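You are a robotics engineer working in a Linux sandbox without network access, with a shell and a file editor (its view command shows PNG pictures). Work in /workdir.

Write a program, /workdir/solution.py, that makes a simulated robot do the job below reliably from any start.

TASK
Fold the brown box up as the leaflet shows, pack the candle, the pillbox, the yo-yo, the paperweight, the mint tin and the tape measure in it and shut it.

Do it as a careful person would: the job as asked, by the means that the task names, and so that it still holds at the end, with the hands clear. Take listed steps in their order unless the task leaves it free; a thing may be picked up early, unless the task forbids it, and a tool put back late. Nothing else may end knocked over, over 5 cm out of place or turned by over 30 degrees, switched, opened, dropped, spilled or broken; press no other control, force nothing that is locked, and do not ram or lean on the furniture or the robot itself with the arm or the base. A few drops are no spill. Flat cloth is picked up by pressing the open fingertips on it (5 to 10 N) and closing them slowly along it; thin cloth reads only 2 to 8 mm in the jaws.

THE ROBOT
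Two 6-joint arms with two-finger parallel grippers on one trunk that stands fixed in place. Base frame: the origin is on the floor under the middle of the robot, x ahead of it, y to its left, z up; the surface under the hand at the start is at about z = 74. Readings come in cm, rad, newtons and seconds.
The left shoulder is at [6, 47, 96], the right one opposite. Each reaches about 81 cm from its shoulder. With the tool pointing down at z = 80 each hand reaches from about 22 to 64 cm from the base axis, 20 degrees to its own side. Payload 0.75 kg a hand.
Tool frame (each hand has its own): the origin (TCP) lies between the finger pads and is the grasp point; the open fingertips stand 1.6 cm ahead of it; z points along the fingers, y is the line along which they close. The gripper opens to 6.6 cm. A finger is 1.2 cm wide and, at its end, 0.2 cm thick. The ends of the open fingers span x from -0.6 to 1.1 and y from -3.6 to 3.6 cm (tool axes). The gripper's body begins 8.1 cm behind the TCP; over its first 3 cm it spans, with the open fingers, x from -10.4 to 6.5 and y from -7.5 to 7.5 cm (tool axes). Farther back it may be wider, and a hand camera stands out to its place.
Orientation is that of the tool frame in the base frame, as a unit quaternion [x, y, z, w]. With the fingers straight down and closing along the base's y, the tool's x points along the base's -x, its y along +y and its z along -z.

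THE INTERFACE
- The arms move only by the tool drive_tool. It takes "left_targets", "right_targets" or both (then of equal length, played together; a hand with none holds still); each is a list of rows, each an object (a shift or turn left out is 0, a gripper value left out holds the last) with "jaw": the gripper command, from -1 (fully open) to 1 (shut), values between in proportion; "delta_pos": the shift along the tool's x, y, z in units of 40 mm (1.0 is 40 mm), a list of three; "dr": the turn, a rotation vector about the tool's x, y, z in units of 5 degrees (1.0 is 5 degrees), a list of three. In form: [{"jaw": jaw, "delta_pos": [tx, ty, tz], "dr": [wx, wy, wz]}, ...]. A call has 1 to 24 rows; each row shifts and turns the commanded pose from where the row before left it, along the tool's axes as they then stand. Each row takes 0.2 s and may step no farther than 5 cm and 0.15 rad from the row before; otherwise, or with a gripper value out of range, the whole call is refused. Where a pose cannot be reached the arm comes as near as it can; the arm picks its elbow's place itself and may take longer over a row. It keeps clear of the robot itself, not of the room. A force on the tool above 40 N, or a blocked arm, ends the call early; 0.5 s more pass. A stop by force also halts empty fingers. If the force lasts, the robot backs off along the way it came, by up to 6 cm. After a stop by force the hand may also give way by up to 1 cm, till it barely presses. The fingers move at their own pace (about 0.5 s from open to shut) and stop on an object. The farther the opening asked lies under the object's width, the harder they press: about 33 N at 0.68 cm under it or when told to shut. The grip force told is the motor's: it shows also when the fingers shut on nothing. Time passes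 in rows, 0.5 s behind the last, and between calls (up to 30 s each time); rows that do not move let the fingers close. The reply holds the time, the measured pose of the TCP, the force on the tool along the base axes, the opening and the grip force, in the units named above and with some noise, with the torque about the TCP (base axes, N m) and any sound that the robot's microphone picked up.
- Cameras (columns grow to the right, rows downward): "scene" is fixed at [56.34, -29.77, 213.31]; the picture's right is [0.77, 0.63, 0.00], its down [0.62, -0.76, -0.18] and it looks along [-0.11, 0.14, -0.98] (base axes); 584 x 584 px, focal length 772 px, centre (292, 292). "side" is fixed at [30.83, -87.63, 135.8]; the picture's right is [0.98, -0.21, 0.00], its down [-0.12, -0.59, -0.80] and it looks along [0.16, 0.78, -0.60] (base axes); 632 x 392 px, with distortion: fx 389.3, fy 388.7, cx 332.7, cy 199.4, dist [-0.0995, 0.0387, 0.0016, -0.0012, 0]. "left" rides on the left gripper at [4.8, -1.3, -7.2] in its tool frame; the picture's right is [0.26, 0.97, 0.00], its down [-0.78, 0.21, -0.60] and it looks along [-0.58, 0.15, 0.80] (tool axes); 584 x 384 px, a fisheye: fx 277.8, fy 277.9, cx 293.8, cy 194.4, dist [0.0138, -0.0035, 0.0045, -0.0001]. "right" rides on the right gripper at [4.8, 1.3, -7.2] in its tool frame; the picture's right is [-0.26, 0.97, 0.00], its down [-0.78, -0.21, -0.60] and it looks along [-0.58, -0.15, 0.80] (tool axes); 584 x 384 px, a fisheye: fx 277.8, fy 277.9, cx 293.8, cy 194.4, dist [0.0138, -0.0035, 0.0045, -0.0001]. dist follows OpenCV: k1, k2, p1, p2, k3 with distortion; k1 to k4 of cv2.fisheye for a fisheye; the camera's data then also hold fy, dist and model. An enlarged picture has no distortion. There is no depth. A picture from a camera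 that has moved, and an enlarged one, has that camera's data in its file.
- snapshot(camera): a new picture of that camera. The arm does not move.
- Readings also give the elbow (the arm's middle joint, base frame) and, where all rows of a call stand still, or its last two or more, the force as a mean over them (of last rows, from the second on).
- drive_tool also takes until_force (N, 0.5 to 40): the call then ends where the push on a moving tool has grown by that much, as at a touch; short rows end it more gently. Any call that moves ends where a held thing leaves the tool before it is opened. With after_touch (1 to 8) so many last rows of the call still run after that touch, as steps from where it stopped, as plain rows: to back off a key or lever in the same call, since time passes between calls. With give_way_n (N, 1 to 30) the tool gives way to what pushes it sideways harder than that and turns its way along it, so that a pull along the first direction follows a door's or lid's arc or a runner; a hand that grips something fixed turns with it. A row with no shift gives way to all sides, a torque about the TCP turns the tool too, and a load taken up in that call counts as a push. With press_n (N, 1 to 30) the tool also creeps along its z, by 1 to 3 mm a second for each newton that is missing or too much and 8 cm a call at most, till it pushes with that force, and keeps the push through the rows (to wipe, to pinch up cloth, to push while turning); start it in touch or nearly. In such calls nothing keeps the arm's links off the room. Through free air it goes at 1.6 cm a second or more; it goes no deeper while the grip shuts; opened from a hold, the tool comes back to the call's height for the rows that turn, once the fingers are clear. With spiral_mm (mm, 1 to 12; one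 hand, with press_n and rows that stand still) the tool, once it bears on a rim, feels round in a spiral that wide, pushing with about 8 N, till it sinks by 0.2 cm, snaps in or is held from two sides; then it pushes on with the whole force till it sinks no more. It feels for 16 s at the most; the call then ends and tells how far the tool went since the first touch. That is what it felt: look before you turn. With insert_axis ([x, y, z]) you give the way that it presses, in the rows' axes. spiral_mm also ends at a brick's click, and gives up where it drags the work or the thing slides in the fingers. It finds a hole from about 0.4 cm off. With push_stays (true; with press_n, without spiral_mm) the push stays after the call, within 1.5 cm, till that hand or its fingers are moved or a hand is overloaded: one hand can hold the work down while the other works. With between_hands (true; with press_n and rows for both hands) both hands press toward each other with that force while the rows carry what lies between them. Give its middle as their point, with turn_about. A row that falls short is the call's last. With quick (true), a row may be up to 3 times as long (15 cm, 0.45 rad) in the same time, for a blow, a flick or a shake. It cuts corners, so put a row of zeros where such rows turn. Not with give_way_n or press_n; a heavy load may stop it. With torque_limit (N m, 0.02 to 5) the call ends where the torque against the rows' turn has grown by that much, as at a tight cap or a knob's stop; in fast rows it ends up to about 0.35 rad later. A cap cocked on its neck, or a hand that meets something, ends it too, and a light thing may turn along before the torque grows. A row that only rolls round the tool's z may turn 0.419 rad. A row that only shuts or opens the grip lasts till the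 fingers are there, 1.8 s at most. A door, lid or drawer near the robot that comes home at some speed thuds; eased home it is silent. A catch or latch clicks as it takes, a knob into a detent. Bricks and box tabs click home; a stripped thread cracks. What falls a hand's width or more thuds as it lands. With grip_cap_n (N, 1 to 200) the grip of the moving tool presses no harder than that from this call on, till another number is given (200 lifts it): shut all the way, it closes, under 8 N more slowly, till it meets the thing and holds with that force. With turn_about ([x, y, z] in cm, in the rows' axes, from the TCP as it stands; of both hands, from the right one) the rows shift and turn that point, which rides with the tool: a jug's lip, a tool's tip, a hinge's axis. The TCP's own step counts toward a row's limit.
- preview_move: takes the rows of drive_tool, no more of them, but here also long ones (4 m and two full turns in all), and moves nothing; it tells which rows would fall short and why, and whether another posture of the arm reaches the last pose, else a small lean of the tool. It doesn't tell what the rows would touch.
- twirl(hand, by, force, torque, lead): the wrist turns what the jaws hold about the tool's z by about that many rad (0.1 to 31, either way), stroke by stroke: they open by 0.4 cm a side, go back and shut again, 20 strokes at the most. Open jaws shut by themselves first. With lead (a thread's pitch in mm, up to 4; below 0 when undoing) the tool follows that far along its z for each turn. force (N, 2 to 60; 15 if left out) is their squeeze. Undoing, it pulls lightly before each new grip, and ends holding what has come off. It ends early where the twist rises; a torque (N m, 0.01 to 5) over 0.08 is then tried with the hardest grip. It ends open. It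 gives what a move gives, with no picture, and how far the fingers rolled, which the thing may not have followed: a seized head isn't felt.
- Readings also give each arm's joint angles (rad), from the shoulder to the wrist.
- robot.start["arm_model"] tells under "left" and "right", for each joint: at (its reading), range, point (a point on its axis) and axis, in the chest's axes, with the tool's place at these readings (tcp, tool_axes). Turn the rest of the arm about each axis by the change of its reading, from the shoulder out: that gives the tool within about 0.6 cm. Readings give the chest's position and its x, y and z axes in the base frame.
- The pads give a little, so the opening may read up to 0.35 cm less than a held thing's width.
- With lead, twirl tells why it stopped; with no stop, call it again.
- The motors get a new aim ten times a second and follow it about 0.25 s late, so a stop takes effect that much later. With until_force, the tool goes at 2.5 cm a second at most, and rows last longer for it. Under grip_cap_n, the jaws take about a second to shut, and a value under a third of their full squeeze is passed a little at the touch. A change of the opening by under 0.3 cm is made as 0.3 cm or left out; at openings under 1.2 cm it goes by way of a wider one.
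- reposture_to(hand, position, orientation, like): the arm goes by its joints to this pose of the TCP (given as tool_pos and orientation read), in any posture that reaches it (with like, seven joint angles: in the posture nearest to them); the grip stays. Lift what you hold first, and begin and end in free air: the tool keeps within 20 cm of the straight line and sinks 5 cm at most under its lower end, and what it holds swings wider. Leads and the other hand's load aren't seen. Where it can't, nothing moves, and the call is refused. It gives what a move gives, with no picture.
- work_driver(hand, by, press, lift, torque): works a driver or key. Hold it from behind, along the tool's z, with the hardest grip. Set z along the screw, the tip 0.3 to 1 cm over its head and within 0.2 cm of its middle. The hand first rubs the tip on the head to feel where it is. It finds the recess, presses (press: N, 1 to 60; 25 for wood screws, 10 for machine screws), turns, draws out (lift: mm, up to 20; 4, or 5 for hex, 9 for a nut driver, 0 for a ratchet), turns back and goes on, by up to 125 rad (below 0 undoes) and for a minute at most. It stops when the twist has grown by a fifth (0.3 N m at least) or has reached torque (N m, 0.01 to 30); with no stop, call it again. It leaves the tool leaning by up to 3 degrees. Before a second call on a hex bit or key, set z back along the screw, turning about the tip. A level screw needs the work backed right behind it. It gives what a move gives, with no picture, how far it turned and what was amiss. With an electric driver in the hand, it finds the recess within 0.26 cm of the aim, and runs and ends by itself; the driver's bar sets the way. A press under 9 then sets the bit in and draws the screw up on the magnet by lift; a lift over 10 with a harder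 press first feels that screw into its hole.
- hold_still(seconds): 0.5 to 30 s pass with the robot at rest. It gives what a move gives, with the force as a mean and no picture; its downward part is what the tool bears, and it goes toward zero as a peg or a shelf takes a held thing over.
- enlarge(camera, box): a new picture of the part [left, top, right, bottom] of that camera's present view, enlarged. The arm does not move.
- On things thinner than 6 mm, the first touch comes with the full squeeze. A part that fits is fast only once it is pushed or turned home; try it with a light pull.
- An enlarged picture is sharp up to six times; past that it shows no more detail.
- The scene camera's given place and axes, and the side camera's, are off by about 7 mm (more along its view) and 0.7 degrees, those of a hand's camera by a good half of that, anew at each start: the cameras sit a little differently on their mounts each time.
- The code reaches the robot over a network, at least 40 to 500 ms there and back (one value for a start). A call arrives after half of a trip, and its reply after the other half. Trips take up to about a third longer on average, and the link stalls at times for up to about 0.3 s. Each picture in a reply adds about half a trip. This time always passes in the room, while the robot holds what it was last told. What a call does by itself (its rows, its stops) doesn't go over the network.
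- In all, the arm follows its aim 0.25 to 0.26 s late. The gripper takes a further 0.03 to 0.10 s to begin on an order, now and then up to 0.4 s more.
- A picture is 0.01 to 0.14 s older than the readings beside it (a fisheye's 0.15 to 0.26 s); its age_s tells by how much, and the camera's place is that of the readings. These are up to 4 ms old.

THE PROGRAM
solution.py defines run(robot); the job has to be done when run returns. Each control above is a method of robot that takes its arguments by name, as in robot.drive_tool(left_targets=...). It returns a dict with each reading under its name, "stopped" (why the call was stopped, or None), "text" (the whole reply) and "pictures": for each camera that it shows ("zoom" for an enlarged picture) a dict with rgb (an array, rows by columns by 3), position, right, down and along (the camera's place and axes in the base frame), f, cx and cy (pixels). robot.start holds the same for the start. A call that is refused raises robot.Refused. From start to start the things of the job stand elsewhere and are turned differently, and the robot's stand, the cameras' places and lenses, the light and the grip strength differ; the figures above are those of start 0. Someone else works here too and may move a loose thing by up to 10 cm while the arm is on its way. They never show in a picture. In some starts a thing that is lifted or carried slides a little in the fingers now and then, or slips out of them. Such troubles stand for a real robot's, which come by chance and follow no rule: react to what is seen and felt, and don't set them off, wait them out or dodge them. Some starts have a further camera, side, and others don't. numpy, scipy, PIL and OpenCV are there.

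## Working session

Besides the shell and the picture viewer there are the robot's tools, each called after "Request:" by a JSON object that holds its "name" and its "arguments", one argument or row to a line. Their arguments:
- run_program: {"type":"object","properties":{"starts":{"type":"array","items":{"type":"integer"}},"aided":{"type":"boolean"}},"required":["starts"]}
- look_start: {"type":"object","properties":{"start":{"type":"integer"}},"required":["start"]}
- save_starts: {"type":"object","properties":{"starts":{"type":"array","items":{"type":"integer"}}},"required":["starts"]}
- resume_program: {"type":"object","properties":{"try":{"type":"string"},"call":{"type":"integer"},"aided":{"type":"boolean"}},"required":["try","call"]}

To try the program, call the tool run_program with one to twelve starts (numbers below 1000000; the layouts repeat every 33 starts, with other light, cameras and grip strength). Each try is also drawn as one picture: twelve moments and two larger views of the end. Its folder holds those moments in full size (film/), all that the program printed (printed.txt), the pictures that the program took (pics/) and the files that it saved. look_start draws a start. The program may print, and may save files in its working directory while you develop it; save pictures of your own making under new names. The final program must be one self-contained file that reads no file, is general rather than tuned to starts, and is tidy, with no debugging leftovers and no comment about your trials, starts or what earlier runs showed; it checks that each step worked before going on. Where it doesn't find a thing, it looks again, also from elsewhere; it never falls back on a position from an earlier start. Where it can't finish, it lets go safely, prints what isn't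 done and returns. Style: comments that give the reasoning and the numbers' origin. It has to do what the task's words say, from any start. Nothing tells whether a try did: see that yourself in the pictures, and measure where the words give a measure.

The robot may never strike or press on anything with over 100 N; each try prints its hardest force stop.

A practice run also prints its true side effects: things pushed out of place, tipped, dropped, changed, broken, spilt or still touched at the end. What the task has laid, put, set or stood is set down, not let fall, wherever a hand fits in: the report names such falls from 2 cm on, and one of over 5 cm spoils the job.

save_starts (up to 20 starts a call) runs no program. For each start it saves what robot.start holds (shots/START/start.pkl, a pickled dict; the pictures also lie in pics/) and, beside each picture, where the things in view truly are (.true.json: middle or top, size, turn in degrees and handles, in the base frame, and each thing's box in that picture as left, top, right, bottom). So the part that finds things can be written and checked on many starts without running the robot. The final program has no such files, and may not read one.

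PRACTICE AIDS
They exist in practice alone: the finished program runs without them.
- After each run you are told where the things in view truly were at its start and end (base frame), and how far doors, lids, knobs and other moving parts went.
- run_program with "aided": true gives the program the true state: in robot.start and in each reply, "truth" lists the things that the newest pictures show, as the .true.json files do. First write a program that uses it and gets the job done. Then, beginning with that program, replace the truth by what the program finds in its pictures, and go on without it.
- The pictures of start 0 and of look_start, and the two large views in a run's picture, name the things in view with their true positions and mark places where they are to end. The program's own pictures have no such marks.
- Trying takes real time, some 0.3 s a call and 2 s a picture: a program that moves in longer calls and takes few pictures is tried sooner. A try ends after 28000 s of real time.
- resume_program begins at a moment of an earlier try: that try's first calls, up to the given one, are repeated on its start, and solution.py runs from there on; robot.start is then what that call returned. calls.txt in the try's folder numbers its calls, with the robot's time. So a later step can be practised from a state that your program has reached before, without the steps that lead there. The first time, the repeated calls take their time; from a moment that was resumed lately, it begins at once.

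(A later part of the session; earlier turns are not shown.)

```bash
cd /workdir; ls; ls runs | tail -20; wc -l s/*.py; tail -30 runs/098_start123/out.txt; echo ------; tail -30 runs/098_start130/out.txt
```

```text
pics
runs
s
shots
solution.py
start0
trace.txt
w
090_start30
090_start31
091_start24
092_start24
093_start24
094_start24
095_start24
097_start24
098_start101
098_start103
098_start107
098_start109
098_start112
098_start115
098_start116
098_start120
098_start123
098_start130
098_start32
098_start99
   226 s/a_geo.py
   262 s/b_arms.py
   191 s/c_box.py
   123 s/d_cam.py
   231 s/e_fit.py
   182 s/f_room.py
   774 s/g_steps.py
   457 s/h_pack.py
   291 s/i_job.py
  2737 total
  look 230 t367 [ 43.9 -14.1] -14 fs13
   STOP 246 row 3 (right hand): the held thing left the tool; the comma
  look 252 t408 [ 42.3 -14.2] -14 fs24
   STOP 267 row 2 (right hand): the held thing left the tool; the comma
  look 273 t447 [ 39.8 -13.8] -13 fs58
  carry to [ 41. -14.] -8.0
  look 284 t470 [ 41. -14.] -8 
  look 306 t508 [ 36.9 -14.4] -4 fs70 ns86
  carry to [ 41. -14.] -4.0
  look 317 t534 [ 40.9 -14.2] -4 fs76 ns81
  look 337 t568 [ 37.2 -14.5] -1 fs75 ns86
  carry to [ 41. -13.] 0.0
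  look 348 t595 [ 40.7 -13. ] 0 ns82
  look 367 t628 [ 37.3 -13.6] 4 fs78
STEP 367 turning the near front ear in
  carry to [ 41. -13.] -4.0
  look 378 t654 [ 41.  -13.1] -4 
   way r (0, 20, 1) 1.1
  look 400 t690 [ 40.8 -12.7] -3 ns81 nfe66
STEP 400 turning the near back ear in
   way r (0, 24, -1) 1.6
  look 421 t727 [ 40.3 -12.9] -3 ns81 nbe62
STEP 421 turning the far back ear in
   way r (0, 20, -1) 1.5
  look 443 t768 [ 40.3 -13. ] -2 fs75 fbe63
STEP 443 turning the far front ear in
  carry to [ 40. -21.] -4.0
  look 454 t796 [ 39.9 -20.9] -4 fs79
   way r (0, 20, 1) 1.6
Giving up: the box is not to be seen. Not done: turning the far front ear in, folding the wall top, raising the front wall, rolling the inner wall into its slots, folding the far wing, folding the near wing, folding the tuck, squaring the back ears, raising the back wall, packing the candle, the pillbox, the yo-yo, the paperweight, the mint tin, the tape measure, shutting the lid.
------
  look 174 t255 [ 44.8 -13.9] 19 ns78
STEP 174 folding the far side
  carry to [ 44. -14.] -12.0
  look 185 t278 [ 44.  -13.8] -12 
   way r (-1, 10, 45) 1.9
  look 211 t326 [ 44.2 -14.1] -13 fs23
   STOP 226 row 2 (right hand): the held thing left the tool; the comma
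  look 232 t365 [ 42.5 -13.8] -13 fs20
   way r (-1, 10, 45) 2.1
  look 252 t405 [ 41.4 -13.9] -10 fs21
   STOP 267 row 2 (right hand): the held thing left the tool; the comma
  look 274 t443 [ 39.9 -13.8] -9 fs39
  look 295 t481 [ 38.4 -13.6] -9 fs76
  carry to [ 41. -14.] -8.0
  look 309 t510 [ 41.  -13.9] -8 
  look 330 t545 [ 37.7 -13.8] -6 fs80
STEP 330 turning the near front ear in
  carry to [ 41. -14.] -8.0
  look 341 t570 [ 40.9 -14. ] -9 
   way r (4, 24, 1) 0.7
  look 362 t604 [ 40.7 -13.8] -8 ns78 nfe63
STEP 362 turning the near back ear in
   way r (0, 24, -1) 1.1
  look 383 t639 [ 40.1 -14. ] -7 ns80 nbe64
STEP 383 turning the far back ear in
   way r (0, 24, -1) 1.3
  look 405 t680 [ 40.2 -14.2] -6 fs75 fbe62
STEP 405 turning the far front ear in
  carry to [ 40. -21.] -4.0
Giving up: the box is not to be seen. Not done: turning the far front ear in, folding the wall top, raising the front wall, rolling the inner wall into its slots, folding the far wing, folding the near wing, folding the tuck, squaring the back ears, raising the back wall, packing the candle, the pillbox, the yo-yo, the paperweight, the mint tin, the tape measure, shutting the lid.
```

```bash
cd /workdir; cat s/i_job.py; cat s/e_fit.py
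```

```text
# ------------------------------------------------------------------------------------------------- the job

# Calibration views in the blank's frame: fingertips (x, y, z), turn about the vertical, lean toward -y and +x.
VIEWS = {"right": [(-5, 0, 17, 0, 0, 0), (-3, -5, 11, -69, 0, 0), (3, 5, 10, -34, 23, 11),
                   (1, -3, 10, 69, 17, -17), (5, 7, 11, 126, -6, 23), (-5, 7, 9, 57, -17, 11),
                   (-5, -10, 9, 11, 11, -23), (7, -5, 9, 137, 23, 0)],
         "left": [(-3, 21, 17, 0, 0, -11), (-1, 17, 11, -57, 11, -17), (1, 11, 11, -34, 23, -29),
                  (-3, 19, 10, -126, 17, -6), (-1, 9, 11, -92, 6, -34), (-7, 15, 10, 34, -6, -23),
                  (3, 19, 10, 69, 23, -17), (5, 17, 10, -137, 29, -17)]}


def view_poses(hand):
    return [hand_at(vec(x, y, z), -UP, Y, WIDE).turned(spin(np.radians([b, -a, 0])) @ turn(UP, heading), vec(x, y, z))
            for x, y, z, heading, a, b in VIEWS[hand]]


def parking_places(hand, target):
    """Poses close to the shoulder and high over the table, from which the hand's camera looks at the target."""
    places = [shoulder(hand) + turn(UP, SIDE[hand] * heading) @ vec(out, 0, -4)
              for heading in range(-45, 76, 15) for out in (27, 33)]
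    toward = [unit((target - tips) * (1, 1, 0)) for tips in places]
    return [hand_at(tips, way * sin(32) - UP * cos(32), np.cross(UP, way), WIDE) for tips, way in zip(places, toward)]


class Job:
    def __init__(self, robot):
        self.rig = Rig(robot)
        self.right, self.left = self.rig.arms
        self.arms = {arm.hand: arm for arm in self.rig.arms}
        self.whole = Camera(robot.start["pictures"]["scene"], self.rig.bodies())    # kept at its true pose
        self.given_R = self.whole.R
        self.box = Box((42, -15, TABLE), 0)
        self.room, self.overviews, self.sightings = None, [], []
        self.steps = [Fold("far side", 78, 66, 155), Fold("near side", 78, 66, 155),
                      Ear("near", "front"), Ear("near", "back"), Ear("far", "back"), Ear("far", "front"),
                      Fold("wall top", 24, 18, 58), RaiseFront(), RollFront(),
                      Fold("far wing", 90, 82, 172), Fold("near wing", 90, 82, 172), Fold("tuck", 63, 55, 128),
                      BackEars(), RaiseBack(), Pack(), Shut()]

    # ---- seeing

    def scene(self, points=None):
        """A scene picture at the camera's true pose: all of it, or enlarged round the points."""
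        camera = self.rig.picture("scene", self.room, None if points is None else self.whole.frame_round(points))
        return camera.placed(self.whole.p, self.whole.R @ self.given_R.T @ camera.R)

    def hand_view(self, arm):
        camera = self.rig.picture(arm.hand, self.room)
        given = Pose(camera.p, camera.R)
        return camera.placed(*true_camera(arm.hand, arm.joints(), given, arm.zero, arm.mount)[:2]), given

    def surround(self, spare):
        edges = self.box.edges()[::8]
        return np.concatenate([edges + spare * k for k in (X, -X, Y, -Y)])

    def other(self, arm):
        return self.left if arm is self.right else self.right

    def park(self, arm, points, kept_free, watching=False):
        """Take a hand to where it hides none of the points and keeps out of the balls `kept_free`."""
        def cost(pose):
            q = arm.solve(pose)
            body, room = body_of(arm.hand, q), (self.room.ease if self.room else ease)(arm.hand, pose.p, pose.R)
            blocked = gap_between(arm.sweep(pose), self.other(arm).body()) < 0
            return (30 * hidden_by(body, self.whole.p, points).mean() + 5 * (room < 0) + 20 * blocked
                    + max(10 - gap_between(body, kept_free), 0) + abs(q - arm.joints())[:3].sum() / 4
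                    + watching * np.linalg.norm(pose.p - self.box.origin) / 40)

        place = min(parking_places(arm.hand, points.mean(0)), key=cost)
        if np.linalg.norm(place.p - arm.goal.p) > 1:
            arm.unload()
            arm.cap = 200
            arm.travel(place, self.headroom())

    def clear_view(self, points, watching=None):
        """Take the hands up and out of the scene camera's view of these points; one may be wanted to watch."""
        for arm in sorted(self.rig.arms, key=lambda k: k is watching):
            if arm is watching or not arm.is_up() or hidden_by(arm.body(), self.whole.p, points).any():
                self.park(arm, points, self.other(arm).body(), arm is watching)

    def travel(self, arm, pose):
        """Take a hand to `pose`; the other arm makes way unless it is at work."""
        other, sweep = self.other(arm), arm.sweep(pose)
        if other.is_up() and gap_between(sweep, other.body()) < 6:
            self.park(other, self.surround(1), sweep)
        arm.unload()
        arm.cap = 200
        arm.travel(pose, self.headroom())

    def headroom(self):
        return max(self.box.edges()[:, 2].max() - TABLE + 4, 9)

    def look(self, hinges=(), earlier=None):
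        """Find the box and the angles of its creases anew; `hinges` may have changed a lot.

        Where the picture belies the shape that a step should have left, the `earlier` one is tried as well."""
        for attempt, box in enumerate([self.box, earlier or self.box] * 2):
            if not self.guarded(lambda: self.clear_view(self.surround(1 + 5 * attempt), self.right)):
                continue
            for arm in self.rig.arms:
                arm.regain_step()
            if attempt:
                self.box = find_box(self.scene(), box, np.arange(-45, 46, 3))[0]
            fit = read_box(self.scene(self.surround(4)), self.hand_view(self.right)[0], self.box, hinges)
            if fit.share > 0.6 and fit.camera.shows(fit.camera.project(fit.box.edges())).mean() > 0.9:
                self.box = fit.box
                return
        raise Unfinished("the box is not to be seen")

    def box_has_moved(self):
        """Check, past the arms, whether somebody has moved the box while they were on their way."""
        fit = place_box(self.scene(self.surround(10)), self.box)
        moved = fit.share > 0.5 and np.linalg.norm(fit.box.edges() - self.box.edges(), axis=1).mean() > 0.6
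        if moved:
            self.box = fit.box
        return moved

    def glance(self):
        if self.box_has_moved():
            raise Snag("the box has moved")

    def support(self, point):
        """Height of the surface that a thing stands on there."""
        if self.box.holds(point):
            return TABLE + CARD
        return TABLE + BOARD_TOP * (self.room.grid.look_up(self.room.off_board, point) < 0)

    def open_to_search(self, view, things):
        """The cells of a view that lie on the table, clear of the baskets and of the things that are found."""
        points = view.grid.points(TABLE + THING_TOP + 1)
        apart = [np.linalg.norm((points - thing.foot)[..., :2], axis=-1) > 2.4 for thing in things.values()]
        return np.logical_and.reduce(apart + [self.room.clearance(points) > 1, self.room.support(points) > 0])

    def find_things(self):
        """The things by name. Those that the first picture misses are sought farther, then from the hands,
        and at last as having fallen over."""
        floor = self.box.point(np.array([(x, y, 0) for x in (-10, 10) for y in (-9, 9)]))
        places = np.r_[floor[:, :2], self.room.grid.xy[self.room.off_board < 0]]
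        things, views, missing = {}, [], KINDS
        for spare, arm in ((5, None), (16, None), (16, self.left), (16, self.right)):
            low, high = places.min(0) - spare, places.max(0) + spare
            region = Grid(low + 4, high - 2, 3).points(TABLE + 2).reshape(-1, 3)
            self.clear_view(region, arm)
            views.append(TopView(self.hand_view(arm)[0] if arm else self.scene(region), low, high, TABLE + 2.6))
            for name, thing in views[-1].find(missing, self.open_to_search(views[-1], things), self.support).items():
                # From a slant the foot of a thing that is known can pass for the top of one that is missing.
                if all(np.linalg.norm(thing.foot - other.foot) > 3.5 for other in things.values()):
                    things[name] = thing
            missing = [kind for kind in KINDS if kind.name not in things]
            if not missing:
                break
        for kind in missing:
            foot = views[1].find_fallen(kind, self.open_to_search(views[1], things), self.support)[0].foot
            near = Grid(foot[:2] - 6, foot[:2] + 6, 2).points(TABLE + 2).reshape(-1, 3)
            self.clear_view(near)
            view = TopView(self.scene(near), foot[:2] - 7, foot[:2] + 7, TABLE + 2.6)
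            thing, score = view.find_fallen(kind, self.open_to_search(view, things), self.support)
            if score > 0.6:        # the things score 0.85 or more, stray edges up to 0.55
                things[kind.name] = thing
        return things

    def survey(self):
        """Find the blank, and from its outline the true pose of the scene camera."""
        for attempt in range(4):
            self.overviews.append(self.scene() if attempt else self.whole)
            self.box, score = find_box(self.overviews[-1], self.box, np.arange(-180, 180, 3))
            anywhere = Grid((25, -55), (60, 25), 5).points(TABLE).reshape(-1, 3)
            self.clear_view(self.surround(3) if score > 1 else anywhere)
            self.overviews.append(self.scene())
            self.box = find_box(self.overviews[-1], self.box, np.arange(-180, 180, 3))[0]
            camera = self.scene(self.surround(4))
            fit = fit_edges(camera, self.box, (16, 10, 6, 4, 3, 2, 2), box_play=(2, 3), camera_play=(1.0, 0.7))
            if fit.share > 0.7:
                self.box = fit.box
                self.whole = self.whole.placed(fit.camera.p, fit.camera.R @ camera.R.T @ self.whole.R)
                self.blank = self.box
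                self.map_room()
                return
        raise Unfinished("the blank is not to be seen")

    def map_room(self):
        self.room = Room([camera.placed(self.whole.p, self.whole.R) for camera in self.overviews], self.blank)

    def calibrate(self, arm):
        """Look at the blank from many sides to learn where the hand truly is."""
        views = view_poses(arm.hand)
        for k in range(2 * len(views)):
            seen = sum(sighting.hand == arm.hand for sighting in self.sightings)
            if k >= len(views) and seen >= 6:
                break
            pose = eased(arm.hand, self.world(views[k % len(views)].shifted(3 * UP * (k // len(views)))), spare=1)
            if self.room.ease(arm.hand, pose.p, pose.R) < 0:
                continue
            self.travel(arm, pose)
            arm.settle(0.1, 1)
            camera, given = self.hand_view(arm)
            if self.box_has_moved():
                self.look()
                continue
            fit = fit_edges(camera, self.box, (40, 30, 20, 14, 9, 6, 4, 3, 3), camera_play=(1, 4))
            if fit.count >= 40 and fit.share > 0.75:
                self.sightings.append(sighting_of(arm.hand, arm.joints(), given, fit))
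                self.put_right(calibrate(self.rig.arms, self.sightings, self.box.origin))
        if sum(sighting.hand == arm.hand for sighting in self.sightings) < 4:
            raise Unfinished(f"the {arm.hand} hand's camera does not find the blank")

    def put_right(self, change):
        self.sightings = [seen._replace(found=change(seen.found)) for seen in self.sightings]
        self.whole = self.whole.placed(*change(Pose(self.whole.p, self.whole.R))[:2])
        self.box, self.blank = (box.put(change(Pose(box.origin, box.R))) for box in (self.box, self.blank))

    # ---- working

    def world(self, pose):
        return self.box.world(pose)

    def way(self, need):
        return best_way(self.room, self.box, need)

    def hover(self, arm, pose, rise=7.0, glance=True):
        """Bring a hand over a pose of the box frame."""
        self.travel(arm, eased(arm.hand, self.world(pose).shifted(rise * UP), spare=-0.25))
        if glance:
            self.glance()

    def guarded(self, work):
        """Returns whether the work ran through; if a move ends early, both hands let go and back off."""
        try:
            work()
            return True
        except Snag as snag:
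            print(f"Stopped ({snag}); looking again.")
            for arm in self.rig.arms:
                self.room.caution += 1.0 * (not arm.in_step)
                arm.back_off()
            return False

    def attempt(self, work, hinges=()):
        before = self.box
        self.guarded(work)
        self.look(hinges, before)

    def make_room(self, needs, later):
        for _ in range(3):
            carry = Carry(self.room, self.box)
            place = better_place(self.room, self.box, needs, later, carry)
            if place is None:
                return
            self.attempt(lambda: carry.run(self, place))

    def work_through(self, step, later):
        self.room.caution = 0.0
        for _ in range(step.tries):
            if step.done(self):
                return
            self.make_room(step.needs(self.box), [need for other in later for need in other.needs(self.box)])
            self.attempt(lambda: step.run(self), step.hinges)
        if not (step.done(self) or step.will_do(self)):
            raise Unfinished(f"{step.name} does not take")

    def prepare(self):
        self.survey()
        self.calibrate(self.right)
        self.look()
        sides = self.steps[:2]
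        # The left hand is calibrated about where it will work, over the blank's front.
        self.make_room([Need("left", {0: [hand_at(vec(-2, 14, 3), -UP, Y)]})],
                       [need for step in sides for need in step.needs(self.box)])
        self.calibrate(self.left)
        self.map_room()
        self.look()
        # The handier side goes first; once it stands, the blank is easily carried by it.
        here = place_of(self.room, self.box)
        self.steps[:2] = sorted(sides, key=lambda step: -min(here.suit(step.needs(self.box))[0], 1.5))

    def run(self):
        try:
            self.prepare()
            while self.steps:
                self.work_through(self.steps[0], self.steps[1:3])
                self.steps.pop(0)
        except (Unfinished, Snag, self.rig.robot.Refused) as trouble:
            print(f"Giving up: {trouble}. Not done: {', '.join(step.name for step in self.steps)}.")
            for arm in self.rig.arms:
                arm.back_off()


def run(robot):
    Job(robot).run()


# ------------------------------------------------------------------------------- fitting the box to pictures

class Lines:
    """The lines of the box that a camera should see, and how strongly its picture shows them."""

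    def __init__(self, camera, box, panels=None):
        points, along = box.lines()
        wanted = np.tile((EDGE_HINGE == 0) | (box.edge_angles() > 25), 2)
        if panels is not None:
            wanted &= np.tile(np.isin(EDGE_PANEL, panels), 2)
        index = np.flatnonzero(wanted & ~camera.misses(points))
        sight = points[index] - camera.p
        index = index[box.cast(camera.p, unit(sight))[0] > np.linalg.norm(sight, axis=1) - 0.1]
        pixels = camera.project(points[index])
        tangent = unit(camera.project(points[index] + 0.02 * along[index]) - pixels + 1e-9)
        normal = tangent[:, ::-1] * (1, -1)
        # Card on one side only makes an outline, known by its colour; any other line is a change of shade.
        either_side = pixels[:, None] + normal[:, None] * vec(-2.5, -0.4, 0.4, 2.5)[:, None]
        card = box.cast(camera.p, camera.rays(either_side))[1] >= 0
        polarity = card[:, 1].astype(int) - card[:, 2]
        keep = np.where(polarity == 0, card[:, 0] & card[:, 3], (card[:, 0] != card[:, 3]) & camera.on_table(pixels))
        self.camera, self.index, self.polarity = camera, index[keep], polarity[keep]
        self.pixels, self.tangent, self.normal = pixels[keep], tangent[keep], normal[keep]
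        # An edge that is seen end-on crowds its samples on a few pixels, and each of them tells so much less.
        self.length = np.linalg.norm(np.cross(along[self.index], unit(points[self.index] - camera.p)), axis=1)

    def strength(self, radius):
        """Offsets across the lines, and at each of them the step in the picture; 1 is a clear edge."""
        offsets = np.arange(-radius - 1.5, radius + 1.6, 0.5)
        if not len(self.index):
            return offsets[3:-3], np.zeros((0, len(offsets) - 6))
        across = self.pixels[:, None] + self.normal[:, None] * offsets[:, None]
        profile = np.mean([sample(self.camera.features, across + k * self.tangent[:, None], np.nan)
                           for k in (-1.5, 0, 1.5)], 0)
        step = np.nan_to_num(profile[:, :-6] - profile[:, 6:])
        polarity = self.polarity[:, None]
        return offsets[3:-3], np.where(polarity, polarity * step[..., 0] / 0.3, abs(step[..., 1]) / 0.25)

    def nearest(self, radius):
        """For each line the offset of the nearest clear edge, and whether there is one."""
        offsets, strength = self.strength(radius)
        best = (np.minimum(strength, 0.8) * np.exp(-0.5 * (offsets / radius) ** 2) + 0.1 * strength).argmax(1)
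        peak = strength[np.arange(len(best)), best]
        weights = np.clip(strength - peak[:, None] / 2, 0, None) * (abs(offsets - offsets[best][:, None]) <= 2)
        return (weights * offsets).sum(1) / (weights.sum(1) + 1e-9), peak > 0.35

    def support(self, radius=1.5):
        """How well each line is borne out, from 0 to 1."""
        return np.clip(self.strength(radius)[1].max(1), 0, 1)

    def score(self):
        """Lines that lie on edges count for the shape, the more the closer; the others count against it."""
        offsets, strength = self.strength(3)
        close = (np.clip(strength, 0, 1) * np.exp(-0.5 * (offsets / 2.5) ** 2)).max(1) + 0.1 * np.tanh(strength[:, 6])
        # A change of shade is more easily found by chance than an outline, so it has to be clearer and counts less.
        return (np.where(self.polarity, close - 0.4, 0.7 * (close - 0.47)) * self.length).sum()


class Fit(NamedTuple):
    box: Box
    camera: Camera
    count: int              # outline samples in view
    share: float            # of them, those that the picture bears out
    certainty: np.ndarray   # inverse covariance of the camera's shift and turn


def fit_edges(camera, box, radii, box_play=(0, 0), camera_play=(0, 0), panels=None):
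    """Adjust box and camera till the model's lines lie on the picture's edges.

    Edges are sought within each of `radii` pixels in turn. A play is how far place (cm) and turn (degrees)
    may be off; 0 holds them fixed."""
    play = np.r_[[camera_play[0]] * 3, [np.radians(camera_play[1])] * 3, [box_play[0]] * 2, box_play[1]]
    free = np.flatnonzero(play)

    def state(x):
        return (camera.placed(camera.p + x[:3], spin(x[3:6]) @ camera.R),
                box.moved(box.origin + vec(*x[6:8], 0), box.yaw + x[8]))

    def across(x, lines):
        seen_by, shape = state(x)
        return (seen_by.project(shape.lines()[0][lines.index]) * lines.normal).sum(1)

    x, certainty = np.zeros(len(play)), np.eye(len(free))
    for radius in radii:
        lines = Lines(*state(x), panels)
        offset, found = lines.nearest(radius)
        trust = found * np.where(lines.polarity, 1.0, 0.5 if radius < 5 else 0.0)
        here = across(x, lines)
        slope = np.array([across(x + 0.001 * k, lines) - here for k in np.diag(play)[free]]).T / 0.001
        step, spread = np.zeros(len(free)), max(0.5, radius / 5)
        for _ in range(4):
            # Neighbouring samples err alike, so about six of them count as one.
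            weight = trust / (spread ** 2 + (slope @ step - offset) ** 2) / 6
            certainty = slope.T @ (slope * weight[:, None]) + np.eye(len(free))
            step = np.linalg.solve(certainty, slope.T @ (weight * offset) - x[free] / play[free])
        x[free] += step * play[free]
    lines = Lines(*state(x))
    borne = lines.support(1.0)[lines.polarity != 0] > 0.45
    return Fit(*state(x)[::-1], len(borne), borne.sum() / max(len(borne), 1),
               (certainty / np.outer(play[free], play[free]))[:6, :6])


def carried_by(hinge):
    """The panels that turn with this hinge."""
    family = [hinge]
    for name in HINGES:
        if PANELS[name].parent in family:
            family.append(name)
    return [NAMES.index(name) for name in family]


def likeliest(cameras, shapes, hinge, lead=0):
    """Of several shapes that differ in what a hinge carries, the one whose lines the pictures show best.

    The last shape gets a `lead` in score, where the hands have felt it to be so."""
    # An unfolded ear lies in line with a wall's outline; unless that counts too, the ear takes the credit for it.
    panels = carried_by("floor" if hinge.endswith(" ear") else hinge)
    return max(shapes, key=lambda shape: sum(Lines(camera, shape, panels).score() for camera in cameras)
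               + lead * (shape is shapes[-1]))


def shapes_of(box, hinge):
    """The shapes to choose from when a hinge may stand anywhere."""
    if hinge == "front wall":
        # The strip bends at its top crease first, and at the inner one when that is square. Unless it is
        # rolled round the ears, it springs well back from upright.
        return [box.folded({hinge: wall, "wall top": min(bend, 88), "inner wall": max(bend - 88, 0)})
                for wall in range(0, 73, 6) for bend in range(0, 133, 12)] + [box.folded(ROLLED)]
    if hinge == "back wall":
        # Both creases spring back by half unless the tuck holds them; one that is unbroken stays flat.
        sprung = [(wall, lid) for wall in range(0, 55, 3) for lid in range(0, 49, 6) if lid < wall + 10]
        held = [(wall, lid) for wall in (84, 87, 90) for lid in range(66, 94, 6)]
        return [box.folded({hinge: wall, "lid": lid}) for wall, lid in sprung + held
                if box.angles["lid"] > 4 or not lid]
    # A crease that was bent well never lies flat again. An ear may stand outward, having been pressed on the
    # flat card while its side wall was bent over.
    least = -36 if hinge.endswith(" ear") and box.angles[hinge] < 20 else max(0.5 * box.angles[hinge] - 14, 0)
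    return [box.folded({hinge: angle}) for angle in range(-36, 112, 3) if angle >= least]


def place_box(scene, box, panels=None):
    """The box's place in a scene picture, given about how it is folded and turned."""
    rough = find_box(scene, box, np.arange(-12, 13, 3))[0]
    anew = fit_edges(scene, rough, (14, 9, 6, 4, 3), box_play=(1.5, 3), panels=panels)
    # Where the arms hide much, a wrong place can match the silhouette; the old place then fits the lines better.
    unmoved = fit_edges(scene, box, (4, 3), box_play=(0.5, 1), panels=panels)
    return max(anew, unmoved, key=lambda fit: Lines(scene, fit.box, panels).score())


def read_box(scene, slant, box, hinges):
    """The box's place and folds, starting from what they were; `hinges` may have changed a lot.

    From above, a flap that lies flat looks like one that is raised by 25 degrees; the hand camera's slanting
    view tells them apart."""
    def cameras():
        return scene, fit_edges(slant, box, (6, 4, 3), camera_play=(0.25, 0.5)).camera

    if "back wall" in hinges and box.angles["lid"] > 4:
        # A lid that was pushed over is shut or has sprung back; the two are so unlike that each is placed by
        # itself. A sprung lid stands so high that a few degrees shift it far, so only the tray tells the place.
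        tray = place_box(scene, box.folded(SPRUNG), sorted(set(range(len(NAMES))) - set(carried_by("back wall")))).box
        box = likeliest([scene], shapes_of(tray, "back wall") + [place_box(scene, box.folded(SHUT)).box], "floor")
    else:
        box = place_box(scene, box).box
    # A rolled wall shows few lines of its own, yet one that has sprung open outscores it by more than this.
    lead = 20 * ("front wall" in hinges and box.has(ROLLED))
    for _ in range(2 * bool(hinges)):       # a wrong shape is misplaced, and a misplaced box is misread
        for hinge in hinges:
            box = likeliest(cameras(), shapes_of(box, hinge), hinge, lead)
        box = fit_edges(scene, box, (9, 6, 4, 3), box_play=(1, 2)).box
    if "back wall" in hinges and box.angles["lid"] > 60:
        for _ in range(2):      # the slanting view is set anew by the first choice
            box = likeliest(cameras(), [box] + [box.folded({**TUCKED, "lid": k}) for k in range(76, 93, 4)], "floor")
    both = cameras()
    for changes in ((0, 4, -4, 8, -8, 12, -12), (0, 1.5, -1.5)):    # a crease's friction lets it rest so far apart
        for hinge in box.loose_hinges():
            box = likeliest(both, [box.folded({hinge: box.angles[hinge] + k}) for k in changes], hinge)
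    return fit_edges(scene, box, (3, 2, 2), box_play=(0.5, 1))


# --------------------------------------------------------------------------------------------- calibration

class Sighting(NamedTuple):
    """A hand camera's pose as the readings give it, and as found from the blank's outline."""
    hand: str
    q: np.ndarray
    given: Pose
    found: Pose
    weight: np.ndarray


def true_camera(hand, q, given, zero, mount):
    read, true = forward(hand, q), forward(hand, q + zero)
    return Pose(true.p + true.R @ (read.R.T @ (given.p - read.p) + mount[:3]),
                true.R @ spin(mount[3:]) @ read.R.T @ given.R)


def sighting_of(hand, q, given, fit):
    # The gears' backlash adds about 0.06 cm and 0.004 rad to what the picture leaves open.
    covariance = np.linalg.inv(fit.certainty) + np.diag([0.06 ** 2] * 3 + [0.004 ** 2] * 3)
    return Sighting(hand, q, given, Pose(fit.camera.p, fit.camera.R), np.linalg.cholesky(np.linalg.inv(covariance)).T)


def calibrate(arms, sightings, pivot):
    """Find the joints' zero errors and the cameras' mounts that explain the sightings.

    The blank's place is known from the scene camera only, so all that was found from it may be off by a shift
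    and a turn on the table; the function that puts this right is returned."""
    # How far each may be off: arm joints, wrist joints, the mount's place and turn; then that shift and turn.
    play = np.r_[np.tile(np.repeat([0.015, 0.04, 0.6, 0.01], 3), 2), 2, 2, 2]
    first = {arm.hand: 12 * k for k, arm in enumerate(arms)}

    def put_right(pose, x):
        return pose.turned(turn(UP, x[26]), pivot).shifted(vec(*x[24:26], 0))

    def errors(scaled):
        x, gaps = scaled * play, [scaled]
        for seen in sightings:
            model = true_camera(seen.hand, seen.q, seen.given, *x[first[seen.hand]:][:12].reshape(2, 6))
            found = put_right(seen.found, x)
            gaps.append(seen.weight @ np.r_[model.p - found.p, rotation_vector(model.R @ found.R.T)])
        return np.concatenate(gaps)

    guess = np.r_[np.ravel([(arm.zero, arm.mount) for arm in arms]), 0, 0, 0]
    best = least_squares(errors, guess / play, loss="soft_l1", f_scale=2, ftol=1e-3).x * play
    for arm in arms:
        arm.zero, arm.mount = best[first[arm.hand]:][:12].reshape(2, 6)
        arm.stand()
    return lambda pose: put_right(pose, best)
```

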